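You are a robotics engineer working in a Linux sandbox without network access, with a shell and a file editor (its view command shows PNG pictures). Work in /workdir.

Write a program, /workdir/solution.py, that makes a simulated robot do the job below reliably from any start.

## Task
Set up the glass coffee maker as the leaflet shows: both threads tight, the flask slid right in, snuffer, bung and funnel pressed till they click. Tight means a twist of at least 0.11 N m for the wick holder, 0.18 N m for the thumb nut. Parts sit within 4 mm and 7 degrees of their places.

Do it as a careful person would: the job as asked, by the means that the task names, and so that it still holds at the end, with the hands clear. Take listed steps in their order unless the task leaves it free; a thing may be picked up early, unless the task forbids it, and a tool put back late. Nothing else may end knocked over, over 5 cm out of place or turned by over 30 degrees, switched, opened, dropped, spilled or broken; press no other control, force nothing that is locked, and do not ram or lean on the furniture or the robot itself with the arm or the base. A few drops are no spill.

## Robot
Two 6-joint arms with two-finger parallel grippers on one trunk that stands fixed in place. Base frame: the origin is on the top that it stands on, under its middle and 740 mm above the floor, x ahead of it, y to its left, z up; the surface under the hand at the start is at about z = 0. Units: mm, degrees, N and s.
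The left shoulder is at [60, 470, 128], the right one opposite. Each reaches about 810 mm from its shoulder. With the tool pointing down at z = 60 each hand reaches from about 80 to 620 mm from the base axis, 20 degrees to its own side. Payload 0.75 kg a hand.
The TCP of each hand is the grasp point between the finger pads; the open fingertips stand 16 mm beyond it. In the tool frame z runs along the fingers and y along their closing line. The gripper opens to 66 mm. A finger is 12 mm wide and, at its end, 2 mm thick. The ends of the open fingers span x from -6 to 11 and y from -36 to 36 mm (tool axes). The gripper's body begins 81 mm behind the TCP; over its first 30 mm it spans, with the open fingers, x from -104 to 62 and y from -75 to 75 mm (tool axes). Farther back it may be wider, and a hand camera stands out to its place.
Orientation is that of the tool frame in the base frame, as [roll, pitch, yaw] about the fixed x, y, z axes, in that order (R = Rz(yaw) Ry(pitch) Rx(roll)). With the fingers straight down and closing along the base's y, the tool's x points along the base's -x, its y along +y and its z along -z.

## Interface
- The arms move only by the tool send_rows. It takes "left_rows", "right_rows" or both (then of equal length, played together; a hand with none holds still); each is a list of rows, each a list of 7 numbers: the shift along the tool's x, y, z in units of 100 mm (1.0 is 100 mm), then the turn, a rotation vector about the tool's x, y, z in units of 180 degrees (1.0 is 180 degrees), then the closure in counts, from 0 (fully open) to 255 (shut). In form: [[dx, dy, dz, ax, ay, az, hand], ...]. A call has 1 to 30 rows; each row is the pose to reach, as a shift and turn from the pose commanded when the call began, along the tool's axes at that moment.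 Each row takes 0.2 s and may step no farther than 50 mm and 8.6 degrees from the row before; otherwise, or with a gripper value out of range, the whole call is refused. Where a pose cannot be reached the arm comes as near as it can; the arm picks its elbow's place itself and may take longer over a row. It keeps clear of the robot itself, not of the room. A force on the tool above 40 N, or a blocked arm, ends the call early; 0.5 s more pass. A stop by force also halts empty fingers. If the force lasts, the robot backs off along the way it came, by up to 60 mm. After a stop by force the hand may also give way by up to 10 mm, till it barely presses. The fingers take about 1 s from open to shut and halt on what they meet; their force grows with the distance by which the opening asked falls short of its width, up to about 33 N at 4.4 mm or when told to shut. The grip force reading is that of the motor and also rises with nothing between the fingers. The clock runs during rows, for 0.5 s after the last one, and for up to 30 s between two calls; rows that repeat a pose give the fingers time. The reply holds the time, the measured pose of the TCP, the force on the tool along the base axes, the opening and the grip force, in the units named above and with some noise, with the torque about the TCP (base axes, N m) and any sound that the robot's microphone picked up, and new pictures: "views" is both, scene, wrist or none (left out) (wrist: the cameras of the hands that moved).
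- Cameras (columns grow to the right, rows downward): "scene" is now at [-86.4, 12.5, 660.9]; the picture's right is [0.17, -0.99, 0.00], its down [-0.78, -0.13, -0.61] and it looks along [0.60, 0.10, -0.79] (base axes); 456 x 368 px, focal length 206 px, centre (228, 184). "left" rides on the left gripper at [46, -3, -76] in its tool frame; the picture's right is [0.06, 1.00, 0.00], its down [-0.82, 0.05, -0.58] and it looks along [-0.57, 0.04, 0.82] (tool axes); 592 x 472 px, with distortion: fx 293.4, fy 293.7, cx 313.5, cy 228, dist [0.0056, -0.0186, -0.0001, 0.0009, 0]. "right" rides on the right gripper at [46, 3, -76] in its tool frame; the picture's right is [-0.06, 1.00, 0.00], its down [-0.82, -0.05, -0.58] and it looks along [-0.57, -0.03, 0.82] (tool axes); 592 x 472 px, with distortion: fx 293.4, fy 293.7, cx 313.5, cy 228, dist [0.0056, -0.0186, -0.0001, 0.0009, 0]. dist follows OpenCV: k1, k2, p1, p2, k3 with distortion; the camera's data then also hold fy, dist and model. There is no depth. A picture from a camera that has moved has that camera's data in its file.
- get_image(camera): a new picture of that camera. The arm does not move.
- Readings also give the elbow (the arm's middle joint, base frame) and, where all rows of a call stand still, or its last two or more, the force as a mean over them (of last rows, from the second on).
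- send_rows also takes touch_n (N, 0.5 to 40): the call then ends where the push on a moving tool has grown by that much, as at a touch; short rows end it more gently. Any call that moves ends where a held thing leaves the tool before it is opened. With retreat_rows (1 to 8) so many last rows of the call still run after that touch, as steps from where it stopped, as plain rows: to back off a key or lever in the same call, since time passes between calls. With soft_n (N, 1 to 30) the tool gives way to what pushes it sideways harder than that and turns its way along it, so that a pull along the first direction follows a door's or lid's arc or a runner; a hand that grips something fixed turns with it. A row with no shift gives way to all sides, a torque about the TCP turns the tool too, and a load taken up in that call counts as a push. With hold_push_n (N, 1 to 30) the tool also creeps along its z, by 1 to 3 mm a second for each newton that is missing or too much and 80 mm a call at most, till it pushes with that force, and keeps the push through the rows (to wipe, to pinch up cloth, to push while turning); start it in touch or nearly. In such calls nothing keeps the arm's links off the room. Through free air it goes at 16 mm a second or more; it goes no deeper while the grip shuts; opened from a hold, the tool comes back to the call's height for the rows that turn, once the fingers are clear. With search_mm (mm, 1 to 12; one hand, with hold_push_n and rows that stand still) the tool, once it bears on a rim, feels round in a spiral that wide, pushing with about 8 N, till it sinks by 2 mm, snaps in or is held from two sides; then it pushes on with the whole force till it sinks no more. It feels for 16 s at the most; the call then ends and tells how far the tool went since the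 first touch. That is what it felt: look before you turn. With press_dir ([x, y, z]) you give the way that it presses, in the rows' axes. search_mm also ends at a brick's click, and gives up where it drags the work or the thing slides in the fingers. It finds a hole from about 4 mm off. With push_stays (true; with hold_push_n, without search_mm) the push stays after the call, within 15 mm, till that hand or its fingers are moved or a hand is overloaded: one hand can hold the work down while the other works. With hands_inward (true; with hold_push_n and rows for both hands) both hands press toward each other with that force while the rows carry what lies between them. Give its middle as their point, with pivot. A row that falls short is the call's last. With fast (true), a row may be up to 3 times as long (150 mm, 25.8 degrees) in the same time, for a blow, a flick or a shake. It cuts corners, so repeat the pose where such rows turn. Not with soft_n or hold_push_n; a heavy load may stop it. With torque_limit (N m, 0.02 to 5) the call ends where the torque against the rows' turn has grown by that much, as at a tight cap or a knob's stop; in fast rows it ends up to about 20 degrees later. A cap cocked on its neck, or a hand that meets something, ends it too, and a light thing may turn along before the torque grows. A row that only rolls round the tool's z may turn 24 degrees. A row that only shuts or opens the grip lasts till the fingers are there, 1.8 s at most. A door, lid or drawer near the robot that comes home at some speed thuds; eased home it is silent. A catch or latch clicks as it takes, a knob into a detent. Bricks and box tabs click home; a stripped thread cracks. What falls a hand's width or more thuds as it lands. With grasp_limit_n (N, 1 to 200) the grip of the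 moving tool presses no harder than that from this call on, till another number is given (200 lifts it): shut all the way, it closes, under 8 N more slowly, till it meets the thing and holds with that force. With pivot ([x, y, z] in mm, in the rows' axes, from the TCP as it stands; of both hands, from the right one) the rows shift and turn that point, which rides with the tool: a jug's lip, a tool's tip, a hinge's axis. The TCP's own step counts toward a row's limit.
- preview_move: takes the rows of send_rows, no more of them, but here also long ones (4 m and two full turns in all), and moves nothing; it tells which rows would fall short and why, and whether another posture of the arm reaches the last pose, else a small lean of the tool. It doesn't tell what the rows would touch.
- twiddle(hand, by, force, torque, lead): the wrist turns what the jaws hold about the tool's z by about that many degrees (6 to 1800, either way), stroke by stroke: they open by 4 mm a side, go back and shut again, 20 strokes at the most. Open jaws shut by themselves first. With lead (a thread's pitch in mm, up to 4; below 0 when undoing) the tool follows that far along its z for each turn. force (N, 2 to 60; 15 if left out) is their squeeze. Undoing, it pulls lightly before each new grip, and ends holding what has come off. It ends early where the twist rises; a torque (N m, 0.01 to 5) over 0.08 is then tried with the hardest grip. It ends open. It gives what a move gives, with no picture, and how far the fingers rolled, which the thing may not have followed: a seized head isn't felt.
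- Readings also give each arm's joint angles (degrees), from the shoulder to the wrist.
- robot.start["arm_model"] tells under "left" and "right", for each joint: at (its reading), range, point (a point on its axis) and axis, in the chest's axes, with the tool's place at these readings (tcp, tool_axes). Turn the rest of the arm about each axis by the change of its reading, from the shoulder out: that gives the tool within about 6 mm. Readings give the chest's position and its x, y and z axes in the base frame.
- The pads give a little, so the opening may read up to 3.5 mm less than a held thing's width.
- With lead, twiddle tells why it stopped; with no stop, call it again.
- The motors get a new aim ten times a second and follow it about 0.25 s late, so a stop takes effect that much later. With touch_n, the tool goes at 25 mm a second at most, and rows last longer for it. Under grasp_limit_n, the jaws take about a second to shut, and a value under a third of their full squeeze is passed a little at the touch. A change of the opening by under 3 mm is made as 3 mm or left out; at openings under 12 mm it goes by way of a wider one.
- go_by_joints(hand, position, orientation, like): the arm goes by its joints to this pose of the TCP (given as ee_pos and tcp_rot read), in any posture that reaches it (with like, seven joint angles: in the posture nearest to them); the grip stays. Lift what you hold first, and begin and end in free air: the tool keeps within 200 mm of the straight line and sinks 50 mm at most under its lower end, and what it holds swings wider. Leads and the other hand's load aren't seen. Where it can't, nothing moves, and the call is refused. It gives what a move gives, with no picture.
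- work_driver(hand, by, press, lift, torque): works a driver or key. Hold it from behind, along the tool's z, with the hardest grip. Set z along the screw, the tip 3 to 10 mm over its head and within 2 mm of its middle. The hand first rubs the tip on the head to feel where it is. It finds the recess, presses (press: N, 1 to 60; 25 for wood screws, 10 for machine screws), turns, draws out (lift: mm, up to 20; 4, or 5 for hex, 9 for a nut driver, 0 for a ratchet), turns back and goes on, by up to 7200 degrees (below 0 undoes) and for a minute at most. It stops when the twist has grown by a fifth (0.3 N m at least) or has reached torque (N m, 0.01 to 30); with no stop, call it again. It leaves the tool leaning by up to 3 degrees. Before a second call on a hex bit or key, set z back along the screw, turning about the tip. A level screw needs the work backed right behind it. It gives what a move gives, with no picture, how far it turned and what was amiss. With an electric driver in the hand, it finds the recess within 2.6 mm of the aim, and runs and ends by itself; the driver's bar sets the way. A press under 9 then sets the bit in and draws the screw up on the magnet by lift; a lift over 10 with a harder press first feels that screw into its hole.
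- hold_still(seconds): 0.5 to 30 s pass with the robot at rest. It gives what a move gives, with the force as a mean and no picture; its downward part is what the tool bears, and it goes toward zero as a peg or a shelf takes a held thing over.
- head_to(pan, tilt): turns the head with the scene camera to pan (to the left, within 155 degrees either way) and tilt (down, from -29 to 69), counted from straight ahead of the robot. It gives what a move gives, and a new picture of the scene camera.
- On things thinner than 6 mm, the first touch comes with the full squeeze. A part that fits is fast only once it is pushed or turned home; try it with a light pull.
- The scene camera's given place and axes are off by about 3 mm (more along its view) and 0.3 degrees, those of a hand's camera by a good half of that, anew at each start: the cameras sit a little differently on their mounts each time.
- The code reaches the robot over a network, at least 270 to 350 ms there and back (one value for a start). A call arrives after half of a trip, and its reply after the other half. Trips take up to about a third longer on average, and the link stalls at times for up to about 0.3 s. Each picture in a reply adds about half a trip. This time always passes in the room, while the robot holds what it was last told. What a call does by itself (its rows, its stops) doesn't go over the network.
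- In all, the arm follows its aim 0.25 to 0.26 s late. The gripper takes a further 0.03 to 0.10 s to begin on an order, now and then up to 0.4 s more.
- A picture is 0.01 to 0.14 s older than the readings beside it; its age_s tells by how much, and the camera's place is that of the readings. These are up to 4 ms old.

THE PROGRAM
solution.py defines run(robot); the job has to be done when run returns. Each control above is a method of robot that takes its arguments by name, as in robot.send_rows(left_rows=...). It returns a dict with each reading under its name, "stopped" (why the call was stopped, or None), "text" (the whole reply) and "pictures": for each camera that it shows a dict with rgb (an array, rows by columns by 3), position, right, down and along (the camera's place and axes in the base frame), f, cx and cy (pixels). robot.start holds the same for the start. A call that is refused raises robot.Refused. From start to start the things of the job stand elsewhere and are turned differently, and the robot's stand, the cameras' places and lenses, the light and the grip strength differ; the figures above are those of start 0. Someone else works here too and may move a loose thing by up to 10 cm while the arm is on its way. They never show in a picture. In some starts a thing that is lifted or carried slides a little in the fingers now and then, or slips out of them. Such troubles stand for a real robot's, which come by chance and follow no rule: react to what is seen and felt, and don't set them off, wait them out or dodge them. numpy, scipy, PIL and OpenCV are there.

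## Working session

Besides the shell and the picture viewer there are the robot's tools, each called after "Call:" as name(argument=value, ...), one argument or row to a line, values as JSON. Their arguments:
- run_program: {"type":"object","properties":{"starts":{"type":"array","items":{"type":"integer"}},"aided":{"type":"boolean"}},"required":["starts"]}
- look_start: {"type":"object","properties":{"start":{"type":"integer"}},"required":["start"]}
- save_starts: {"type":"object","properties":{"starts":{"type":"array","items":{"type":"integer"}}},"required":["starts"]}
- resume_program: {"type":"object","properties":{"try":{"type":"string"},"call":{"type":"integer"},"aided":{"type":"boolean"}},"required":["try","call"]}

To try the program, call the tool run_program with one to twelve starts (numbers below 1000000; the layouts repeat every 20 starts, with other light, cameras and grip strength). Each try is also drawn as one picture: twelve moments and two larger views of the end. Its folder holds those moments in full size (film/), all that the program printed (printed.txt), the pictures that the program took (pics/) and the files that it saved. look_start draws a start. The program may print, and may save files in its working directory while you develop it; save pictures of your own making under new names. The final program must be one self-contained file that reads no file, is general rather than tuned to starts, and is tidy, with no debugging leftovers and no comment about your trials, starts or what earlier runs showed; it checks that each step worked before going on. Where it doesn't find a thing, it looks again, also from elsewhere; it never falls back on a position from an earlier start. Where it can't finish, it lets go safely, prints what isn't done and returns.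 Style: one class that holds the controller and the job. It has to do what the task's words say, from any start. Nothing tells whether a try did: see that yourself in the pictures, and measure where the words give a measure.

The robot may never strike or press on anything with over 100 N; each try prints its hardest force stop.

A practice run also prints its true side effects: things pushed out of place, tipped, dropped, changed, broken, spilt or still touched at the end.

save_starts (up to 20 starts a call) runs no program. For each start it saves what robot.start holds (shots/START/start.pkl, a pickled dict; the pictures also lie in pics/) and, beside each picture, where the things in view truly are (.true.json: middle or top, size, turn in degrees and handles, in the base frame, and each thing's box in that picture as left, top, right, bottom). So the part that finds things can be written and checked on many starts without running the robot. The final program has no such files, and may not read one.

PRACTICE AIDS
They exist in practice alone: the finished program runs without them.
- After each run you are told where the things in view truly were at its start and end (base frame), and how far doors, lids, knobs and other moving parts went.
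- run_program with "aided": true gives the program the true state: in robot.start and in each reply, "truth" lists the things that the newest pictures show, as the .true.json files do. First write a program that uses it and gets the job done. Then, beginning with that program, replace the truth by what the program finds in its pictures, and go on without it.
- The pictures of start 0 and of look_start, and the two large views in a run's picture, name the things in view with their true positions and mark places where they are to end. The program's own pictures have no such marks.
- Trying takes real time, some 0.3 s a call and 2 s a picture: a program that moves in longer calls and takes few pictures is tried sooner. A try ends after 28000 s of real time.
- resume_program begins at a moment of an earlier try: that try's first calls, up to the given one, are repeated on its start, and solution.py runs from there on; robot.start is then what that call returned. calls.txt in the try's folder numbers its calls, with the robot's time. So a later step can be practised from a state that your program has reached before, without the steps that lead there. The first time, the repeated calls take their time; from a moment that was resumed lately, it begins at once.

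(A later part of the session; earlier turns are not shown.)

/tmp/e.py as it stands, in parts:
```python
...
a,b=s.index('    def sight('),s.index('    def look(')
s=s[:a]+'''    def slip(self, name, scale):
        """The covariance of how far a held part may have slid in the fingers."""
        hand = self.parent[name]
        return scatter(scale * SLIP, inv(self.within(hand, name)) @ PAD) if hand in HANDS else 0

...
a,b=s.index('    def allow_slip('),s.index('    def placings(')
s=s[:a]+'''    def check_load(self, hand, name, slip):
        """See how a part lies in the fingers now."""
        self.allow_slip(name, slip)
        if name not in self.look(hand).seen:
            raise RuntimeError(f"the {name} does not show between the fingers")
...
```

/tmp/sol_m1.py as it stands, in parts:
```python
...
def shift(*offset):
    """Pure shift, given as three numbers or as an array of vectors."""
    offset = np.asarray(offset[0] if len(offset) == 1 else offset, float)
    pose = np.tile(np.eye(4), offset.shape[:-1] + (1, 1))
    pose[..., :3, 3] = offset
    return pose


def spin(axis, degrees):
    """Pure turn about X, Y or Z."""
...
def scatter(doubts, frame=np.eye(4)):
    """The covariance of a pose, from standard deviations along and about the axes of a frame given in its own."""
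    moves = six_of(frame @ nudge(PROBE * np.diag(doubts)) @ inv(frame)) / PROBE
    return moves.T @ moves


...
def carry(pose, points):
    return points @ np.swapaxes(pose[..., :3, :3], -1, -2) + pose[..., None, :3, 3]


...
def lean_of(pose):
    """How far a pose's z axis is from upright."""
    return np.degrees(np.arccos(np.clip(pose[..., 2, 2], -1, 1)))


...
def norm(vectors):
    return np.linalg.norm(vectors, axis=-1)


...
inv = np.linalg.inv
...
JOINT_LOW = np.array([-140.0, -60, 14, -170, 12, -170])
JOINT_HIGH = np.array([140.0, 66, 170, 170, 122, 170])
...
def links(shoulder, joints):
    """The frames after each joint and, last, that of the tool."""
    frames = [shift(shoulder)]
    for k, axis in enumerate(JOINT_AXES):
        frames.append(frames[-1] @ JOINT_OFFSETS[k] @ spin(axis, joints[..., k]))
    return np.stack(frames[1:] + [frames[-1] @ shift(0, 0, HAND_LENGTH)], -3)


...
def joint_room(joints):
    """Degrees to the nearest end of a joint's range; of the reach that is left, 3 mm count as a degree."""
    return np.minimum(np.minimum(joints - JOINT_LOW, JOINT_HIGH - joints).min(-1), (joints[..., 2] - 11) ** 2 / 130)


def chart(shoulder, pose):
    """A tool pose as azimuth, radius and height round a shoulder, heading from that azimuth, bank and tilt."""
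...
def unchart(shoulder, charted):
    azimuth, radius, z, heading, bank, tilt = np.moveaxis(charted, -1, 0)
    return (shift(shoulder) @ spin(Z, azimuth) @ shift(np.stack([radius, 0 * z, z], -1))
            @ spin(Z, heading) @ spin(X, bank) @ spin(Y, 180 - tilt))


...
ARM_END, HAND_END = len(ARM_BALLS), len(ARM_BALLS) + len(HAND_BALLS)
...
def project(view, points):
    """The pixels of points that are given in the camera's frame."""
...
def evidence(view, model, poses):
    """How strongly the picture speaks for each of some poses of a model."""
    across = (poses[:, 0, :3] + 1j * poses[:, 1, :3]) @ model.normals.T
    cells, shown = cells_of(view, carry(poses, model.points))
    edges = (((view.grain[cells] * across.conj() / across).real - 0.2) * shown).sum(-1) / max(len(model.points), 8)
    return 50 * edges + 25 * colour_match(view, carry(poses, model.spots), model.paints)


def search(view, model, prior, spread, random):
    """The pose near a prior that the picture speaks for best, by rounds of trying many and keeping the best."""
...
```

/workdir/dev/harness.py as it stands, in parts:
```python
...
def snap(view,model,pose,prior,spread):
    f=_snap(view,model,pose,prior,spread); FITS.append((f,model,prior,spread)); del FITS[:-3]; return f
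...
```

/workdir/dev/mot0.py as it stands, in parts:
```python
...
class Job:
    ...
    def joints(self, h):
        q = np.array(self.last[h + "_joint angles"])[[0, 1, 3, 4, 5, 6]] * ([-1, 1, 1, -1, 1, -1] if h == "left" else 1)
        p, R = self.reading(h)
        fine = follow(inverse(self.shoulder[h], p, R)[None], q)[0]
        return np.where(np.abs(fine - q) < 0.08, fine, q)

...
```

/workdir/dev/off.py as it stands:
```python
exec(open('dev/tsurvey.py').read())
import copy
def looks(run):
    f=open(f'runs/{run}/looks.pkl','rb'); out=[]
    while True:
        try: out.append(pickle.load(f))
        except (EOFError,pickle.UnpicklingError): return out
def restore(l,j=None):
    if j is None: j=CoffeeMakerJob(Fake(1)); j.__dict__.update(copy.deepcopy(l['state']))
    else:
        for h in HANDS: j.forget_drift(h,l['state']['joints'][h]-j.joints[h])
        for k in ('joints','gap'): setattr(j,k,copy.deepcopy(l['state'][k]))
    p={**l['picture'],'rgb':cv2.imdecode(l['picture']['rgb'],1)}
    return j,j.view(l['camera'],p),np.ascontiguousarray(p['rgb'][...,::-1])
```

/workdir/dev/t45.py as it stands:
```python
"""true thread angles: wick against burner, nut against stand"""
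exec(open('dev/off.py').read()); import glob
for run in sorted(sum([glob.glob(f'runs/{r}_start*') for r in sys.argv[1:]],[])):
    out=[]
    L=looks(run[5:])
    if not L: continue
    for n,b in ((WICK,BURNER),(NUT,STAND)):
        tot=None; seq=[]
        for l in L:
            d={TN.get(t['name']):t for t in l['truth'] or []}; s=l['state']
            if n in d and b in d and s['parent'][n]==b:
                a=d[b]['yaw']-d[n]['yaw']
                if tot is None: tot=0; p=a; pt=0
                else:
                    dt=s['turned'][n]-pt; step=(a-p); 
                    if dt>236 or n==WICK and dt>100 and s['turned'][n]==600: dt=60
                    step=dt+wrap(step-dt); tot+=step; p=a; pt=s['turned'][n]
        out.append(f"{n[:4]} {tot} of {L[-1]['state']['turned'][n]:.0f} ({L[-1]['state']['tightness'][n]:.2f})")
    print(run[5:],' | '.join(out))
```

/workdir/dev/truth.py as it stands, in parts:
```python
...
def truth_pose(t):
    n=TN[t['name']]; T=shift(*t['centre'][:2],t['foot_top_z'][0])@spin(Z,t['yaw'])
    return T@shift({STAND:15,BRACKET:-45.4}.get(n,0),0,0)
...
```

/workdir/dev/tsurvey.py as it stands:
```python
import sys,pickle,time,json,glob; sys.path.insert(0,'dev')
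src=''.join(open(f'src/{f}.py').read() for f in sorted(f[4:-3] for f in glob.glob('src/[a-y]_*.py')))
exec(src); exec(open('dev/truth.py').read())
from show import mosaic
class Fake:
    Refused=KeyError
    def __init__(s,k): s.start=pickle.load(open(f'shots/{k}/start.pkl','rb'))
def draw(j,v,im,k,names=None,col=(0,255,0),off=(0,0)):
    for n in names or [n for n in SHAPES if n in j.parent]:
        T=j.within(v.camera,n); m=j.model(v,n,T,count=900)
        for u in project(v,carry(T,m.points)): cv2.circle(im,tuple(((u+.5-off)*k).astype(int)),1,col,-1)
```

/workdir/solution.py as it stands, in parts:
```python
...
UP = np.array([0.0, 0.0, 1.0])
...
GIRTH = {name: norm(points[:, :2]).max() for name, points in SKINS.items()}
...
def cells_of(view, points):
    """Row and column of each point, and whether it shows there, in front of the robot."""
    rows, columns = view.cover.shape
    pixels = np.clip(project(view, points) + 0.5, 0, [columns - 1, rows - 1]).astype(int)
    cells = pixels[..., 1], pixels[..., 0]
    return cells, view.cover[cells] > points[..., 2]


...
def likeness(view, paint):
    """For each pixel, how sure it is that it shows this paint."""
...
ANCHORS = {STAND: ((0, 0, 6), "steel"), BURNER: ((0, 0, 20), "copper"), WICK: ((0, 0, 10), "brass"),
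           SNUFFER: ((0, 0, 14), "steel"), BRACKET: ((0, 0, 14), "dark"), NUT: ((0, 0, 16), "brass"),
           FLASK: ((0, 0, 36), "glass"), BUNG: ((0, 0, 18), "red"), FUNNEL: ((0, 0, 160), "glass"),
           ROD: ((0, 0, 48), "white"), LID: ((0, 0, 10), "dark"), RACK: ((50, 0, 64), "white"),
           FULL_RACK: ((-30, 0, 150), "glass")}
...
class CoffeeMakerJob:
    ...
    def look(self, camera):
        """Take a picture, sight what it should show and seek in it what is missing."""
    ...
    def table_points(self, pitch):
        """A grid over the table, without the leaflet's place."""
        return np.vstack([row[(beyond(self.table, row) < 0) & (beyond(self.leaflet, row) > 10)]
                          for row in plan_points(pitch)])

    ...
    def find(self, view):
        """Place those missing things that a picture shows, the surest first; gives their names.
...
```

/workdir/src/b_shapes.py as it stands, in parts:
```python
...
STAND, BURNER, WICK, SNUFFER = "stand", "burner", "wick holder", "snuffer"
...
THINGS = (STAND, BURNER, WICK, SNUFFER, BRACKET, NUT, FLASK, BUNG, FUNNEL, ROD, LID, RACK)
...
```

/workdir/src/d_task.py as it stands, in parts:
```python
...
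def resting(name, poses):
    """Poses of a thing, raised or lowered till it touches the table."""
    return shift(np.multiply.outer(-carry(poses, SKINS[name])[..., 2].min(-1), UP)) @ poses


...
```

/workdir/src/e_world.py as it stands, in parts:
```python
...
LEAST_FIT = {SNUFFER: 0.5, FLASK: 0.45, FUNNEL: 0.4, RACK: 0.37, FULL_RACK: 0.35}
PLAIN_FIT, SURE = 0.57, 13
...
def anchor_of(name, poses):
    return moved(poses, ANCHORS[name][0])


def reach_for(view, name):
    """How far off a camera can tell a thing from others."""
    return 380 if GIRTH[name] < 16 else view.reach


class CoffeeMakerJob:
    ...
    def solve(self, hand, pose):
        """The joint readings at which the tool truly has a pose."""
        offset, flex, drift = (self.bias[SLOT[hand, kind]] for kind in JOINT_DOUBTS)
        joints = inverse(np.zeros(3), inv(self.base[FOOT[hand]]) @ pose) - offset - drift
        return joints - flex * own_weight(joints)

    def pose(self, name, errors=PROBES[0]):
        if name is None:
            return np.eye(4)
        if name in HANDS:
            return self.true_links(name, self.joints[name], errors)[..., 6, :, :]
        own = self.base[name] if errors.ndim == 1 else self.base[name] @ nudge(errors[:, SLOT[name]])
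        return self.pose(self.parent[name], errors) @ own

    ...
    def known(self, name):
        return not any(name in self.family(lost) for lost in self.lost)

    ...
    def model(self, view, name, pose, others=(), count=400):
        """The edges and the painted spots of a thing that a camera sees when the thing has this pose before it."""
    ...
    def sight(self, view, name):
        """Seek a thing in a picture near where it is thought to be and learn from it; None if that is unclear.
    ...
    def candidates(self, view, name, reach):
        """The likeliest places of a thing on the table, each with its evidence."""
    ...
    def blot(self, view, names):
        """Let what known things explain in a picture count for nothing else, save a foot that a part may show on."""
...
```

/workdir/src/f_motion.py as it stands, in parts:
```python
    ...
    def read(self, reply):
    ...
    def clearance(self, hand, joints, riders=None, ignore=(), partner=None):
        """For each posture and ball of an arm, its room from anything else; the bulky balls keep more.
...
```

```bash
cd /workdir && sed -n 1053,1189p solution.py; sed -n 1661,1761p solution.py
```

```text
    def table_points(self, pitch):
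        """A grid over the table, without the leaflet's place."""
        return np.vstack([row[(beyond(self.table, row) < 0) & (beyond(self.leaflet, row) > 10)]
                          for row in plan_points(pitch)])

    def shape_of(self, name):
        """The shape by which a missing thing is sought."""
        return FULL_RACK if name == RACK == self.parent[FUNNEL] else name

    def seats(self, name):
        """Where a part that has tumbled may have dropped in, upright."""
        seats = [(STEPS[name].base, STEPS[name].seat)] + [(RACK, IN_RACK.get(name))] * (name in IN_RACK)
        return [self.pose(base) @ seat for base, seat in seats]

    def propped(self, name, points):
        """Whether a thing with its anchor over some points of the table may have tumbled onto another."""
        others = np.vstack([carry(self.pose(other), HULLS[other]) for other in THINGS if other != name])
        return (KDTree(others[:, :2]).query(points[:, :2])[0] < SPAN[name] + 8) & (name in self.tumbled)

    def landed(self, view, name, pose):
        """A pose, moved along the line of sight till the thing just clears the table and its neighbours."""
        shifts = np.outer(np.arange(-15, 26), unit(self.pose(view.camera)[:3, 3] - anchor_of(name, pose)))
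        points = carry(pose, HULLS[name]) + shifts[:, None]
        rooms = [distance_to(shape, carry(inv(pose), points)) + 2 for shape in self.neighbours(name, pose)]
        return shift(shifts[np.min([points[..., 2], *rooms], (0, 2)).clip(max=-0.5).argmax()]) @ pose

    def candidates(self, view, name, reach):
        """The likeliest places of a thing on the table, each with its evidence."""
        into, height = inv(self.pose(view.camera)), self.pose(view.camera)[2, 3]
        pitch = np.clip(GIRTH[name] / 5, 2.5, 6) * np.clip(height / 300, 0.6, 1)
        grid = self.table_points(pitch)
        grid = grid[norm(carry(into, grid)) < reach]
        telling = cv2.GaussianBlur(likeness(view, ANCHORS[name][1]), (0, 0), 0.7 * pitch * view.focal[0] / height)
        rests, found = LEANS[name] if name in self.tumbled else (0,), []
        for lean in [*rests, *(odd for odd in range(0, 181, 30) if np.abs(np.subtract(rests, odd)).min() > 14)]:
            rest = resting(name, spin(Y, lean))
            turns = spin(Z, np.arange(0, 360, 10 if name in ANGULAR or tipped(rest) else 360)) @ rest
            cells, shown = cells_of(view, carry(into, grid + anchor_of(name, rest) * UP))
            likely = grid[shown & (telling[cells] > 0.08)]
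            likely = likely if lean in rests else likely[self.propped(name, likely)]
            likely = self.random.permutation(likely)[:(60000 if lean in rests else 20000) // len(turns)]
            poses = np.vstack([shift(likely - anchor_of(name, turn) * [1, 1, 0]) @ turn for turn in turns])
            count = 8 if name not in self.tumbled else 4 if lean in rests else 2
            found += [self.weigh(view, name, pose, pitch) for pose in self.shortlist(view, name, poses, count)]
        twins = [pose @ END_FOR_END for sureness, pose in found if sureness > 5 and name == SNUFFER in self.tumbled]
        return found + [self.weigh(view, name, pose, pitch) for pose in twins]

    def shortlist(self, view, name, poses, count):
        """A few of some poses, unlike each other, that a picture speaks for most."""
        ahead, anchors = inv(self.pose(view.camera)) @ poses, anchor_of(name, poses)
        eyes = inv(ahead)[:, :3, 3]
        aspects = np.round(unit(eyes) * 3) @ [1, 7, 49]
        scores, best = np.zeros(len(poses)), []
        for aspect in set(aspects):
            own = np.flatnonzero(aspects == aspect)
            model = self.model(view, name, ahead[own[norm(eyes[own] - eyes[own].mean(0)).argmin()]], count=50)
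            scores[own] = np.concatenate([evidence(view, model, ahead[own[first:first + 2000]])
                                          for first in range(0, len(own), 2000)])
        while len(best) < count and scores.max(initial=0) > 0:
            best.append(scores.argmax())
            alike = np.abs(poses[:, :3, :3] - poses[best[-1], :3, :3]).max((1, 2)) < 0.3
            scores[alike & (norm(anchors - anchors[best[-1]]) < 0.2 * GIRTH[name] + 12)] = 0
        return poses[best]

    def judge(self, view, name, pose, doubt, askew=0, others=()):
        """How sure it is that a thing lies near a pose, and its best pose there."""
        camera, anchor, yaw = self.pose(view.camera), anchor_of(name, pose), 6 * (name in ANGULAR or tipped(pose))
        prior = inv(camera) @ pose
        spread = (scatter([doubt, doubt, 1, askew, askew, max(askew, yaw)], inv(pose) @ shift(anchor))
                  + scatter([0, 0, askew / 2, 0, 0, 0], inv(pose) @ facing(anchor, camera[:3, 3] - anchor)))
        model = self.model(view, name, prior, others, 200)
        if len(model.points) < 8:
            return 0, pose
        fit = snap(view, model, search(view, model, prior, spread, self.random), prior, spread)
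        sureness = evidence(view, model, fit.pose[None])[0] * fit.fit * (fit.fit > LEAST_FIT.get(name, PLAIN_FIT))
        return sureness * (2 if name in (RACK, FULL_RACK, FUNNEL) else 1), camera @ fit.pose

    def weigh(self, view, name, pose, doubt):
        """The evidence for a thing lying near a pose, flat on the table or propped on another, and its best pose."""
        flat = self.judge(view, name, pose, doubt)
        if not self.propped(name, anchor_of(name, pose)[None])[0]:
            return flat
        askew = self.judge(view, name, pose, doubt, min(200 / SPAN[name], 10))[1]
        sureness, askew = self.judge(view, name, self.landed(view, name, askew), 1, 2)
        fair = at_rest(name, self.landed(view, name, flat[1]), 4) and flat[0] >= 0.85 * sureness
        return flat if fair else (0.9 * sureness, askew)

    def merit(self, view, name, sureness, pose):
        """Of the ways that a tumbled part may lie, those count more that explain more edges or are like its last."""
        if name not in self.tumbled:
            return sureness
        edges = self.model(view, name, inv(self.pose(view.camera)) @ pose, count=2000).points
        return sureness * len(edges) / 100 * (1 + 0.2 * pose[:2, 2] @ self.pose(name)[:2, 2])

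    def blot(self, view, names):
        """Let what known things explain in a picture count for nothing else, save a foot that a part may show on."""
        for name in list(names):
            showing = [part for part in self.lost & self.tumbled if ANCHORS[part][1] != SHAPES[name][0].paint]
            pose, floor = self.within(view.camera, name), 13 * bool(showing and name in (STAND, RACK))
            pixels = project(view, carry(pose, SKINS[name][SKINS[name][:, 2] >= floor])).round().astype(int)
            for pixel in pixels[(np.abs(pixels) < 1000).all(1)]:
                cv2.circle(view.cover, pixel.tolist(), int(2.5 * view.focal[0] / norm(pose[:3, 3])) + 1, 0, -1)

    def place(self, view, name, pose):
        """Take a missing thing to lie where a picture shows it."""
        askew, level, camera = 1.5 * tipped(pose), level_frame(pose), self.pose(view.camera)
        if name in self.tumbled and not at_rest(name, pose, 3):
            self.put(name, view.camera, inv(camera) @ pose, (3, 3, 3, 4, 4, 4), shift(ANCHORS[name][0]))
            self.attach(name, None)
        else:
            self.put(name, view.camera, inv(camera) @ pose,
                     (3, 3, 3, 1 + askew, 1 + askew, 3 * (name in ANGULAR or tipped(pose))), level)
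            self.pin(name, None, resting(name, pose), np.add((FREE, FREE, 0.3, 0.2, 0.2, FREE), askew), level)
        self.lost.remove(name)

    def find(self, view):
        """Place those missing things that a picture shows, the surest first; gives their names.

        The head's camera is too far off to tell how a thing lies that has tumbled.
        """
        sought = self.lost - self.tumbled if view.camera == LENS["scene"] else self.lost
        names = [name for name in THINGS if name in sought]
        finds = [(name, *self.judge(view, name, seat, 2, 1, self.neighbours(name, seat)))
                 for name in names if name in self.tumbled for seat in self.seats(name)]
        self.blot(view, filter(self.known, THINGS) if names else ())
        finds += [(name, *find) for name in names
                  for find in self.candidates(view, self.shape_of(name), reach_for(view, name))]
        found = []
        while finds := [find for find in finds if find[1] > SURE]:
            name, _, pose = max(finds, key=lambda find: self.merit(view, *find))
            self.place(view, name, pose)
            found += [member for member in self.family(name) if self.sight(view, member)]
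            self.blot(view, self.family(name))
            finds = [(other, self.judge(view, self.shape_of(other), at, 1)[0], at) if norm((at - pose)[:2, 3]) < 250
                     else (other, sureness, at) for other, sureness, at in finds if other != name]
        return found

    def prospects(self, name, rests):
        """For some poses of a part on the table, what it will cost to pick it from there and fit it."""
        kinds, costs = grasps_of(name), np.full(len(rests), float(DETOUR))
        with self.foreseeing(name):
            for hand in HANDS:
                onward = self.fittings(hand, name, kinds)
                grasps, onward = np.vstack([kind.poses for kind in kinds])[onward < np.inf], onward[onward < np.inf]
                costs = np.minimum(costs, [np.min(self.pickings(hand, name, off_table(rest @ grasps), [name]) + onward,
                                                  initial=np.inf) for rest in rests])
        return costs

    def set_down(self, hand, name):
        """Put a held part on a free spot of the table from which it is easy to fit, and let go."""
        grasp = inv(self.within(hand, name))
        square = spin(Z, -np.degrees(np.arctan2(-grasp[0, 1], grasp[1, 1])))
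        lean = lean_down(name, chart(np.zeros(3), square @ grasp)[5])
        down = resting(name, spin(Y, lean) @ square) @ grasp
        rest = resting(name, spin(Y, lean if abs(lean) in LEANS[name] else LEANS[name][0]) @ square)
        spots = self.table_points(50)
        spots = spots[(beyond(self.table, spots) < -70) & (norm(spots - self.pose(STAND)[:3, 3]) < 330)]
        places = shift(spots)[:, None] @ spin(Z, np.arange(0, 360, 20))
        costs = self.trouble(hand, shift(np.outer([50, 8], UP)) @ places.reshape(-1, 1, 4, 4) @ down)
        costs = costs.reshape(places.shape[:2])
        chosen = np.arange(len(spots)), (costs + self.random.uniform(0, 8, costs.shape)).argmin(1)
        places, costs = places[chosen], costs[chosen]
        costs[costs < np.inf] += self.prospects(name, places[costs < np.inf] @ rest)
        self.lower(hand, name, places[self.go_to_best(hand, shift(50 * UP) @ places @ down, costs)] @ down)

    def lower(self, hand, name, goal):
        """Lower a held part till it bears, with the tool near a pose; let go and see how it lies."""
        self.glide(hand, shift(12 * UP) @ goal)
        self.feed(hand, shift(-8 * UP) @ goal, -UP, push=3)
        self.press(hand, np.zeros(3))
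        self.lose(name)
        self.grip(hand, wide_gap(name))
        self.glide(hand, backed(self.pose(hand), 70))
        self.look(hand)

    def shut_on(self, hand, name, grasp):
        self.settle(hand, self.pose(name) @ grasp)
        self.grip(hand, 0)
        if not least_gap(name) < self.gap[hand] < STEPS[name].width + 5:
            raise RuntimeError(f"the fingers missed the {name}")

    def pick(self, name):
        """Take a part and lift it; true if the grasp is one to fit it with."""
        self.seek(name)
        hand, grasp, fit = self.go_over(name)
        for close in (False, True):
            if close:
                self.glide(hand, backed(self.pose(name) @ grasp, 22))
            self.confirm(hand, name)
        goal = self.pose(name) @ grasp
        self.feed(hand, goal, unit(goal[:3, 2] - UP), stride=3.5)
        self.shut_on(hand, name, grasp)
        self.attach(name, hand)
        self.base[name] = shift(0, -(self.base[name] @ grasp)[1, 3], 0) @ self.base[name]
        rest, pads = self.pose(name), self.within(name, hand) @ PAD
        self.glide(hand, lift_of(name) @ self.pose(hand))
        self.check_load(hand, name, 1)
        if name not in IN_RACK and self.daring < 9 and (rest @ (self.within(name, hand) @ PAD - pads))[2, 3] > 4:
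            self.lower(hand, name, shift((rest - self.pose(name))[2, 3] * UP) @ self.pose(hand))
            raise RuntimeError(f"the {name} slid in the fingers and has been put back")
        return fit and not (name == SNUFFER and tipped(rest))  # which of its ends is open shows only when it stands

    def bring_near(self, name):
        """Move a part that the growing coffee maker would put out of reach, while it can still be taken."""
        self.seek(name)
        if self.parent[name] not in HANDS:
            poses = off_table(self.pose(name) @ np.vstack([kind.poses for kind in grasps_of(name)]))
            now = min(self.pickings(hand, name, poses).min() for hand in HANDS)
            with self.foreseeing(name):
                if any(self.pickings(hand, name, poses).min() <= now + 40 for hand in HANDS):
                    return
            self.pick(name)
        self.set_down(self.parent[name], name)

    def bring_up(self, hand, name, poses, costs):
        """Carry a part to the cheapest of some tool poses; the glass flask is carried low over the table."""
        if name == FLASK and self.pose(name)[2, 3] < 2.5 * FLASK_LIFT and self.daring < 6:
            lows = shift(UP * (FLASK_LIFT - (poses[0] @ self.within(hand, name))[2, 3])) @ poses
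            low_costs = costs + self.trouble(hand, np.stack([lows, (lows + poses) / 2], 1))
            if low_costs.min() < costs.min() + 60:
                self.glide(hand, poses[self.go_to_best(hand, lows, low_costs)])
                return
        self.go_to_best(hand, poses, costs)

    def fetch(self, name):
        """Bring a part to the start of its approach, putting it down for another grasp if need be; gives the hand."""
        turns = spin(Z, np.arange(0, 360, 360 if name == BRACKET else 10))
        for _ in range(4):
            well_held = self.daring < 9 if self.parent[name] in HANDS else self.pick(name)
            hand = self.parent[name]
            self.seek(STAND)
            self.park(OTHER[hand])
            poses, costs = self.placings(hand, name, turns @ inv(self.within(hand, name)))
            if well_held and costs.min() < np.inf:
                self.bring_up(hand, name, poses, costs)
                return hand
            self.set_down(hand, name)
        raise RuntimeError(f"no grasp suits the {name}")
```

```bash
cd /workdir && cat > dev/t74.py <<'EOF'
"""why a tumbled part is not found: candidates and the judge at the true place"""
exec(open('dev/off.py').read())
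L=looks(sys.argv[1]); name=TN[sys.argv[2]]; ims=[]
for i in map(int,sys.argv[3:]):
    l=L[i]; j,v,im=restore(l)
    t=[t for t in l['truth'] if t['name']==sys.argv[2]][0]
    for n in THINGS:
        if j.known(n): j.sight(v,n)
    st=[t for t in l['truth'] if 'stand' in t['name']]
    off=j.pose(STAND)[:3,3]-truth_pose(st[0])[:3,3] if st else np.array([7,2,-1])
    c=np.array(t['centre'])+off
    px=project(v,carry(inv(j.pose(v.camera)),c[None]))[0]
    j.blot(v,filter(j.known,THINGS))
    C=sorted(j.candidates(v,name,reach_for(v,name)),key=lambda f:-f[0])
    print(i,l['camera'],'dist',round(norm(c-j.pose(v.camera)[:3,3])),'reach',round(reach_for(v,name)),[(round(s,1),(anchor_of(name,p)-c).round().tolist(),round(float(lean_of(p)))) for s,p in C[:3]])
    best=[]
    for yaw in range(0,360,15):
        r=resting(name,spin(Z,yaw)@spin(Y,t['tilt'])); p=shift((c-anchor_of(name,r))*[1,1,0])@r
        prior=inv(j.pose(v.camera))@p; m=j.model(v,name,prior,(),200)
        spread=scatter([3,3,1,0,0,6],inv(p)@shift(anchor_of(name,p)))
        if len(m.points)<8: continue
        f=snap(v,m,search(v,m,prior,spread,j.random),prior,spread); best.append((round(float(evidence(v,m,f.pose[None])[0]),1),round(float(f.fit),2),yaw))
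    print('    at truth (ev,fit,yaw)',sorted(best)[::-1][:4],'SURE',SURE,'least',LEAST_FIT.get(name,PLAIN_FIT))
    x,y=px.round().astype(int); pad=np.pad(im,((60,60),(60,60),(0,0))); cov=np.pad(v.cover,60)
    a=cv2.resize(pad[y:y+120,x:x+120],(300,300),interpolation=cv2.INTER_CUBIC); b=a*(0.4+0.6*(cv2.resize(np.float32(cov[y:y+120,x:x+120]),(300,300))>0))[...,None]
    ims.append(np.vstack([a,b.astype(np.uint8)]))
cv2.imwrite('pics/a.png',np.hstack(ims))
EOF
python3 dev/t74.py 064_start202 "thumb nut" 76 78 80 85 87 2>&1 | cut -c1-250
```

```text
76 right dist 141 reach 380 [(np.float64(17.4), [-6.0, 2.0, -0.0], 70), (np.float64(8.2), [-103.0, 216.0, -2.0], 168), (np.float64(0.0), [-3.0, 1.0, 2.0], 0)]
    at truth (ev,fit,yaw) [(33.9, 0.58, 150), (33.6, 0.58, 165), (30.0, 0.56, 135), (28.3, 0.54, 180)] SURE 13 least 0.57
78 right dist 277 reach 380 [(np.float64(0.0), [2.0, -6.0, 3.0], 0), (np.float64(0.0), [-20.0, 69.0, 13.0], 7), (np.float64(0.0), [-19.0, 82.0, 13.0], 4)]
    at truth (ev,fit,yaw) [(32.4, 0.68, 165), (31.5, 0.7, 150), (31.2, 0.66, 180), (27.9, 0.49, 270)] SURE 13 least 0.57
80 right dist 347 reach 380 [(np.float64(25.5), [-3.0, 1.0, 0.0], 70), (np.float64(24.1), [-3.0, 1.0, 0.0], 70), (np.float64(0.0), [-6.0, 3.0, 3.0], 0)]
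    at truth (ev,fit,yaw) [(44.1, 0.59, 165), (44.0, 0.58, 150), (42.0, 0.59, 135), (38.8, 0.46, 180)] SURE 13 least 0.57
85 right dist 261 reach 380 [(np.float64(23.9), [-3.0, 1.0, -0.0], 70), (np.float64(0.0), [-1.0, 1.0, 3.0], 0), (np.float64(0.0), [-89.0, 41.0, 13.0], 4)]
    at truth (ev,fit,yaw) [(32.8, 0.7, 150), (32.8, 0.68, 135), (32.5, 0.7, 165), (32.4, 0.69, 180)] SURE 13 least 0.57
87 right dist 156 reach 380 [(np.float64(18.6), [-4.0, 1.0, -1.0], 70), (np.float64(0.0), [3.0, 1.0, 2.0], 0), (np.float64(0.0), [-43.0, 40.0, 13.0], 2)]
    at truth (ev,fit,yaw) [(33.4, 0.66, 150), (33.3, 0.65, 135), (32.8, 0.63, 165), (31.5, 0.63, 180)] SURE 13 least 0.57
```

View /workdir/pics/a.png

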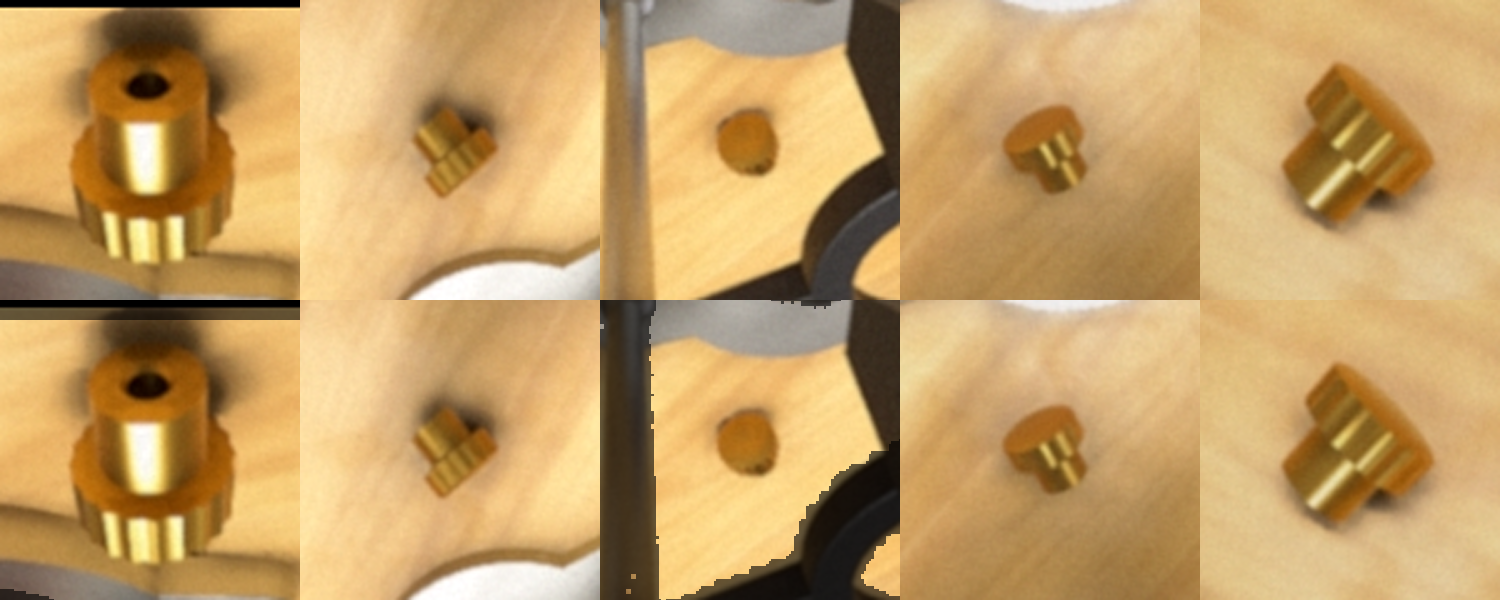

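```bash
cd /workdir && cat > dev/t75.py <<'EOF'
"""hit rate of find() for a tumbled part over random seeds"""
exec(open('dev/off.py').read()); import time
from concurrent.futures import ProcessPoolExecutor
L=looks(sys.argv[1]); name=TN[sys.argv[2]]
def one(i):
    l=L[i]; out=[]; t=[t for t in l['truth'] if t['name']==sys.argv[2]][0]; t0=time.process_time()
    for seed in range(4):
        j,v,im=restore(l); j.random=np.random.default_rng(seed); j.view=lambda c,v=v:v
        was=name in j.lost
        j.look(l['camera'])
        out.append(f"{norm((anchor_of(name,j.pose(name))-t['centre'])[:2]):.0f}/{lean_of(j.pose(name)):.0f}" if j.known(name) else '-')
    j,v,im=restore(l); into=inv(j.pose(v.camera)); h=j.pose(v.camera)[2,3]
    pitch=np.clip(GIRTH[name]/5,2.5,6)*np.clip(h/300,.6,1); g=j.table_points(pitch); g=g[norm(carry(into,g))<reach_for(v,name)]
    tell=cv2.GaussianBlur(likeness(v,ANCHORS[name][1]),(0,0),.7*pitch*v.focal[0]/h); cells,shown=cells_of(v,carry(into,g+12*UP))
    return f"{i} {l['camera']} lost {was} dist {norm(j.pose(v.camera)[:3,3]-t['centre']):.0f} likely {(shown&(tell[cells]>.08)).sum()} {out} cpu {(time.process_time()-t0)/4:.1f}"
with ProcessPoolExecutor(4) as ex:
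    for r in ex.map(one,map(int,sys.argv[3:])): print(r)
EOF
nproc; OMP_NUM_THREADS=1 python3 dev/t75.py 064_start202 "thumb nut" 76 78 80 82 85 87 88 2>&1 | cut -c1-250; W=175 ./lg 064_start202 383 400 "bracket|burner|wick|snuffer|flask|bung|funnel|lid|filter|rack|stand" | grep -v "peer . n\|went\|park" | head -30; grep -n "def likeness" -A14 solution.py; sed -n 425,440p solution.py
```

```text
2
76 right lost True dist 146 likely 12999 ['4/70', '4/70', '-', '4/70'] cpu 4.9
78 right lost True dist 277 likely 3334 ['5/70', '-', '5/70', '-'] cpu 4.3
80 right lost True dist 343 likely 4354 ['-', '-', '5/69', '-'] cpu 3.7
82 left lost True dist 516 likely 2540 ['-', '-', '-', '-'] cpu 3.6
85 right lost True dist 261 likely 10012 ['-', '-', '-', '-'] cpu 3.9
87 right lost True dist 159 likely 8641 ['5/69', '-', '5/69', '5/69'] cpu 4.1
88 right lost True dist 295 likely 4278 ['-', '-', '-', '-'] cpu 4.2
384 LOOK 83 left seek/overlook/peer
 lost ['thumb nut'] found []
386 LOOK 84 left seek/overlook/peer
 lost ['thumb nut'] found []
389 LOOK 85 right seek/overlook/peer
 lost ['thumb nut'] found []
392 LOOK 86 left seek/overlook/peer
 thumb nut ok n100 fit0.80 ev29 chi1 d283 mv[ 5. 1.8 -1.9 0.7 -0.7 -0.2] err[ 8.4 1. -1.7] tilt 69.7/69
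 lost ['thumb nut'] found ['thumb nut']
395 LOOK 87 right seek/overlook/peer
 lost ['thumb nut'] found []
397 LOOK 88 right seek/overlook/peer
 lost ['thumb nut'] found []
400 LOOK 89 right seek/overlook/peer
 thumb nut ok n111 fit0.77 ev29 chi1 d251 mv[ 4.6 0.4 -1.3 0.2 -0.5 -0. ] err[ 8.4 1.1 -1.8] tilt 69.8/69
 lost ['thumb nut'] found ['thumb nut']
496:def likeness(view, paint):
497-    """For each pixel, how sure it is that it shows this paint."""
498-    if paint not in view.paints:
499-        scaled = (view.hues - view.wood) / PAINT_SPREAD
500-
501-        def near(colours):
502-            return sum(np.exp(-0.5 * cv2.transform((scaled - np.float32(colour) / PAINT_SPREAD) ** 2, np.ones((1, 3))))
503-                       for colour in colours)
504-        own = near(PAINTS[paint])
505-        view.paints[paint] = own / (own + 0.03 + (paint not in ("table", "wood")) * 2 * near(PAINTS["table"]))
506-    return view.paints[paint]
507-
508-
509-def colour_match(view, spots, paints):
510-    """How well spots in the camera's frame show their paints; those out of sight count for nothing."""
# Colours as logarithms of green, red over green and green over blue, less those of the table's wood.
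PAINTS = {
    "table": [(0, 0, 0), (-0.25, 0.02, 0.04)],
    "wood": [(-0.1, 0, -0.02), (-0.45, 0.08, 0.08)],
    "steel": [(0.15, -0.18, -0.36), (-0.25, -0.15, -0.3), (-0.55, -0.04, -0.12)],
    "white": [(0.2, -0.18, -0.33), (-0.1, -0.12, -0.22)],
    "dark": [(-0.65, -0.16, -0.34), (-1.0, -0.12, -0.28), (-0.9, -0.02, -0.08), (-1.4, -0.08, -0.22)],
    "glass": [(-0.22, -0.1, -0.1)],
    "brass": [(-0.45, 0.05, 0.26), (-0.7, 0.1, 0.45), (-0.8, 0.18, 0.55), (-0.15, 0.0, 0.2), (0.3, -0.18, -0.2)],
    "copper": [(-0.3, 0.22, -0.02), (-0.7, 0.28, 0.08), (-1.0, 0.4, 0.28), (-1.1, 0.25, 0.05)],
    "red": [(-0.5, 0.42, -0.2), (-0.9, 0.55, -0.12), (-1.3, 0.6, -0.1)],
}
PAINT_SPREAD = np.array([0.22, 0.05, 0.1], np.float32)
TO_HUES = np.array([[0, 1, 0], [1, -1, 0], [0, 1, -1]], np.float32)
UNCOVERED = 1e4
FINGERTIP_LINES = [((-1.5, 33, 16), (10.2, 0, 0)), ((-1.5, 33, 16), (-4.3, 0, -25)), ((8.8, 34, 16), (5.9, 7.1, -25))]
```

```bash
cd /workdir && cat > dev/t76.py <<'EOF'
exec(open('dev/off.py').read())
L=looks('064_start202'); j,v,im=restore(L[-1]); h='left'
print(j.joints[h], joint_room(j.joints[h][None]), chart(j.shoulder[h],j.pose(h)))
q=j.solve(h,unchart(j.shoulder[h],chart(j.shoulder[h],j.pose(h))[None])); print('resolved',q,joint_room(q))
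r=j.clearance(h,j.joints[h][None]); print(r.min(),r.argmin(),ARM_END,HAND_END, j.sides,j.rear)
print(JOINT_LOW,JOINT_HIGH)
for l in L[-8:]: print(l['state']['joints'][h], chart(j.shoulder[h],links(j.shoulder[h],l['state']['joints'][h])[6]))
EOF
python3 dev/t76.py; python3 dev/t45.py 064; cat dev/t47.py | head -30; for r in 211 302 311 305; do echo "-- $r"; awk '/=== screw thumb/{on=1} /=== install flask/{on=0} on' runs/064_start$r/log.txt | grep "twist" | tail -n 9 | awk '{printf "%s@%s ",$2,$4} END {print ""}'; done
```

```text
[132.76 -47.05 145.3   21.06  73.94 -72.19] [7.24] [158.3  174.12  25.91  36.8    0.1   25.18]
resolved [[132.76 -47.05 145.3   21.06  73.94 -72.19]] [7.24]
27.642619597464204 57 19 44 [-605.  615.] -400.0
[-140.  -60.   14. -170.   12. -170.] [140.  66. 170. 170. 122. 170.]
[121.   -51.26 139.26  22.55  94.23  87.44] [ 159.87  121.74   60.2  -124.88   -0.92  -22.6 ]
[111.77 -49.26 138.89  42.34  98.85  80.72] [ 170.19  156.08   96.7  -135.62    0.15  -43.  ]
[-126.41   -1.98   76.98  -37.5   100.63 -108.55] [-145.59  363.86  219.5   117.6     4.59  -36.54]
[ 133.92  -42.66  132.2    -7.59   91.85 -110.8 ] [122.92 138.19  65.4  121.42   3.97  -6.62]
[132.29 -41.89 137.07  12.33  84.69 -83.49] [148.76 149.82  40.8   66.04   1.37  12.2 ]
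[131.15 -46.6  135.35   1.18  90.49 -53.44] [133.03 125.59  56.2   51.57   0.1    1.4 ]
[ 128.19  -39.58  154.3    46.92   70.27 -106.79] [173.74 192.45  -1.2   42.24  -0.87  43.51]
[132.76 -47.05 145.3   21.06  73.94 -72.19] [157.92 162.3   19.7   42.5   -0.19  22.  ]
064_start202 wick 721.0 of 840 (0.17) | thum None of 0 (0.00)
064_start211 wick 719.0 of 810 (0.15) | thum 2181.0 of 2183 (0.30)
064_start302 wick 719.0 of 840 (0.14) | thum 2178.0 of 2179 (0.30)
064_start303 wick 719.0 of 810 (0.17) | thum 2178.0 of 2175 (0.29)
064_start305 wick 721.0 of 810 (0.17) | thum 2194.0 of 2196 (0.27)
064_start308 wick 720.0 of 810 (0.16) | thum 2193.0 of 2195 (0.28)
064_start311 wick 721.0 of 780 (0.13) | thum 2180.0 of 2180 (0.32)
064_start318 wick 720.0 of 810 (0.17) | thum 2177.0 of 2182 (0.28)
"""nut: twist readings against hand angle near the seat"""
import re,glob,sys
for f in sorted(sum([glob.glob(f'runs/{r}_start*/log.txt') for r in sys.argv[1:]],[])):
    on=False; out=[]; idle=[]; last=''
    for l in open(f):
        if l.startswith('==='): on=l.startswith('=== screw thumb')
        if on and 'shut_on/grip' in l: out.append('|')
        m=re.match(r'\s+twist (\S+) (\d+) (\d+)',l)
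        if on and m:
            if int(m.group(3))==0: idle.append(float(m.group(1)))
            else: out.append(f"{int(m.group(3))%1000}:{100*(float(m.group(1))-sum(idle)/len(idle)):.0f}")
    print(f[5:16],' '.join(out[-13:]))
-- 211
0.088@2098 0.085@2109 0.049@2121 0.095@2133 0.074@2145 0.096@2157 0.164@2168 0.311@2178 0.431@2183 
-- 302
0.069@2116 0.101@2127 0.087@2137 0.136@2147 0.143@2156 0.109@2165 0.252@2173 0.324@2176 0.339@2179 
-- 311
0.067@2109 0.063@2120 0.078@2132 0.090@2144 0.089@2155 0.207@2166 0.254@2174 0.346@2177 0.389@2180 
-- 305
0.059@2107 0.041@2119 0.074@2132 0.104@2144 0.050@2155 0.072@2167 0.142@2179 0.293@2190 0.381@2196 
```

```bash
cd /workdir && awk '/=== screw thumb/{on=1} /=== install flask/{on=0} on' runs/064_start211/log.txt | grep -v -E "^      (burner|wick|snuffer|flask|bung|funnel|lid|filter|rack|lost)" | tail -n 42 | sed -E 's/ +/ /g' | cut -c1-170; grep -n "def chart" -A22 solution.py; grep -n "def inverse" -A24 solution.py; sed -n 155,163p src/b_shapes.py
```

```text
465 t1022 screw/shut_on/settle/inch r n2 p[131.4 -70.8 217.1] F[0.6 3.7 1.6] T[-0.03 0.07 -0.01] g38.5
466 t1023 screw/shut_on/grip r n1 p[131.4 -71. 217. ] F[0. 3.7 3. ] T[-0.14 -0.04 -0.05] g26.5
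467 t1025 screw/turn_nut/press r n4 p[131.4 -71. 217. ] F[ 1.2 2.5 12.1] T[-0.06 0.04 -0.02] g26.5
468 t1029 screw/turn_nut/swing r n10 p[131.1 -71.4 217. ] F[ 0.6 -3.8 0.9] T[ 0.08 -0.2 0.09] g26.5
 twist 0.080 810 2040
469 t1031 screw/turn_nut/swing r n3 p[131.1 -71.4 217. ] F[-2.6 -6.3 2.7] T[ 0.2 -0.1 0.08] g26.5
 twist 0.075 810 2052
470 t1032 screw/turn_nut/swing r n3 p[130.9 -71.4 216.9] F[-1.5 -6.2 0.6] T[0.07 0.08 0.1 ] g26.5
 twist 0.105 810 2064
471 t1034 screw/turn_nut/swing r n3 p[130.8 -71.5 216.9] F[-0.3 -5.4 4. ] T[0.1 0.14 0.06] g26.5
 twist 0.069 810 2075
472 t1035 screw/turn_nut/swing r n3 p[130.7 -71.5 216.9] F[-0.8 -3.9 4.9] T[0.05 0.09 0.08] g26.5
 twist 0.085 810 2086
473 t1036 screw/turn_nut/swing r n3 p[130.6 -71.4 216.8] F[-0.1 -4. 3.4] T[0.06 0.12 0.08] g26.5
 twist 0.088 810 2098
474 t1038 screw/turn_nut/swing r n3 p[130.6 -71.4 216.7] F[-0.9 1. 11.2] T[-0.07 0.11 0.08] g26.5
 twist 0.085 810 2109
475 t1039 screw/turn_nut/swing r n3 p[130.5 -71.4 216.6] F[0.8 5.8 3.2] T[-0.25 -0.19 0.06] g26.5
 twist 0.049 810 2121
476 t1041 screw/turn_nut/swing r n3 p[130.4 -71.3 216.6] F[-0.3 5.1 3.4] T[0.15 0.08 0.09] g26.5
 twist 0.095 810 2133
477 t1042 screw/turn_nut/swing r n3 p[130.3 -71.3 216.5] F[ 1.5 4.6 -0.1] T[0.14 0.05 0.07] g26.5
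 twist 0.074 810 2145
478 t1043 screw/turn_nut/swing r n3 p[130.2 -71. 216.5] F[0.9 6.4 4.3] T[-0.25 -0.01 0.1 ] g26.5
 twist 0.096 810 2157
479 t1045 screw/turn_nut/swing r n3 p[130.3 -71.1 216.4] F[0.9 4.1 2.9] T[0.19 0.03 0.16] g26.5
 twist 0.164 810 2168
480 t1046 screw/turn_nut/swing r n3 p[130.2 -71. 216.3] F[0.5 5.1 4.2] T[0.06 0. 0.31] g26.5
 twist 0.311 810 2178
481 t1048 screw/turn_nut/swing r n2 p[129.9 -70.8 216.2] F[0.7 6. 3. ] T[-0.08 0.09 0.43] g26.5
 twist 0.431 810 2183
482 t1049 screw/press r n4 p[129.9 -70.9 216.2] F[-0.1 0. 0.7] T[-0.24 0.07 0. ] g26.5
483 t1050 screw/grip r n1 p[130.2 -70.8 216.2] F[0.4 0.9 0.1] T[-0.07 0.04 0.02] g38.5
484 t1053 screw/glide/drive r n9 p[130.1 -70.8 251. ] F[ 0.4 -1. -1.4] T[0.04 0.05 0.02] g38.5
485 LOOK 92 right _run_code/<module>/screw
 stand ok n329 fit0.74 ev37 chi1 d339 mv[-0.2 0.5 1.4 -0.1 -0.2 -0.5] err[ 1. 0.3 -1. ] tilt 0.1/0 yaw 0.2
 bracket ok n272 fit0.69 ev28 chi4 d158 mv[ 0.9 -0.1 -0.6 -0.6 -0.4 -2.1] err[ 0.6 0.1 -0.2] tilt 1.6/0 yaw -0.5
 thumb nut ok n154 fit0.71 ev38 chi4 d142 mv[-1.3 0.9 -2.1 0.2 -0.7 -0. ] err[0.7 0.6 0.2] tilt 0.3/0
 misfit thumb nut [-0.65 -0.12 -0.43] lean 0.2 doubt 0.42
486 t1056 withdraw/press l n4 p[182.2 52.1 22.8] F[-1.2 1.2 1.1] T[-0.06 -0.08 0.02] g0.0
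487 t1057 withdraw/grip l n1 p[182.7 50.9 23.1] F[ 1.2 -2.4 0.2] T[0.01 0.04 0.01] g15.0
488 t1060 withdraw/glide/drive l n9 p[193.5 58.2 53.3] F[ 1.7 -2.3 0. ] T[ 0.03 -0.01 0.04] g15.0
188:def chart(shoulder, pose):
189-    """A tool pose as azimuth, radius and height round a shoulder, heading from that azimuth, bank and tilt."""
190-    x, y, z = np.moveaxis(pose[..., :3, 3] - shoulder, -1, 0)
191-    azimuth, heading, bank, tilt = np.degrees([
192-        np.arctan2(y, x), np.arctan2(-pose[..., 0, 1], pose[..., 1, 1]),
193-        np.arcsin(pose[..., 2, 1]), np.arctan2(-pose[..., 2, 0], -pose[..., 2, 2])])
194-    return np.stack([azimuth, np.hypot(x, y), z, wrap(heading - azimuth), bank, tilt], -1)
195-
196-
197-def unchart(shoulder, charted):
198-    azimuth, radius, z, heading, bank, tilt = np.moveaxis(charted, -1, 0)
199-    return (shift(shoulder) @ spin(Z, azimuth) @ shift(np.stack([radius, 0 * z, z], -1))
200-            @ spin(Z, heading) @ spin(X, bank) @ spin(Y, 180 - tilt))
201-
202-
203-def hand_pose(point, heading, tilt):
204-    """The tool with its pads at a point, closing level; tilt swings the fingers from straight down toward heading."""
205-    return shift(point) @ spin(Z, heading) @ spin(Y, 180 - np.asarray(tilt, float)) @ inv(PAD)
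206-
207-
208-def paired(balls):
209-    """Balls (x, y, z, radius) and their mirror images across y."""
210-    balls = np.array(balls, float)
169:def inverse(shoulder, pose):
170-    """The joints for a tool pose, elbow up and wrist bent forward."""
171-    wrist = pose[..., :3, 3] - HAND_LENGTH * pose[..., :3, 2] - shoulder
172-    upper, crank = norm(UPPER_ARM), np.arctan2(UPPER_ARM[0], UPPER_ARM[2])
173-    bend = np.arccos(np.clip((norm(wrist) ** 2 - upper ** 2 - FOREARM ** 2) / (2 * upper * FOREARM), -1, 1))
174-    lean = (np.arctan2(norm(wrist[..., :2]), wrist[..., 2]) - crank
175-            - np.arctan2(FOREARM * np.sin(bend), upper + FOREARM * np.cos(bend)))
176-    arm = np.degrees([np.arctan2(wrist[..., 1], wrist[..., 0]), lean, bend + crank])
177-    rest = np.swapaxes(spin(Z, arm[0]) @ spin(Y, arm[1] + arm[2]), -1, -2) @ pose
178-    hand = np.degrees([np.arctan2(rest[..., 1, 2], rest[..., 0, 2]), np.arccos(np.clip(rest[..., 2, 2], -1, 1)),
179-                       np.arctan2(rest[..., 2, 1], -rest[..., 2, 0])])
180-    return np.stack([*arm, *hand], -1)
181-
182-
183-def joint_room(joints):
184-    """Degrees to the nearest end of a joint's range; of the reach that is left, 3 mm count as a degree."""
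185-    return np.minimum(np.minimum(joints - JOINT_LOW, JOINT_HIGH - joints).min(-1), (joints[..., 2] - 11) ** 2 / 130)
186-
187-
188-def chart(shoulder, pose):
189-    """A tool pose as azimuth, radius and height round a shoulder, heading from that azimuth, bank and tilt."""
190-    x, y, z = np.moveaxis(pose[..., :3, 3] - shoulder, -1, 0)
191-    azimuth, heading, bank, tilt = np.degrees([
192-        np.arctan2(y, x), np.arctan2(-pose[..., 0, 1], pose[..., 1, 1]),
193-        np.arcsin(pose[..., 2, 1]), np.arctan2(-pose[..., 2, 0], -pose[..., 2, 2])])
    BRACKET: [
        solid("dark", mirrored([(12.4, 8.6), (9.4, 11.6), (-9.6, 11.6), (-12.6, 8.6)]), (0, 20)),
        box(None, (-4.8, 4.8), (-4.8, 4.8), (0, 20)),
        solid("dark", mirrored(arc(72.2, 0, 19.9, 175, 90, 10) + [(95.4, 19.9), (103.4, 23.9), (103.4, 28)]
                               + arc(72.2, 0, 28, 90, 161.5, 10) + [(12.4, 8.9)]), (0, 10))],
    FUNNEL: [
        solid("glass", [(4.3, 0), (6.8, 0), (6.8, 112), (14, 112), (14, 127), (19.5, 128), (24.5, 131), (28.8, 136),
                        (32.2, 143), (34.3, 150), (35, 159), (35, 217.5), (32.8, 217.5), (32.8, 159), (30, 144),
                        (23, 133), (4.3, 130)]),
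```

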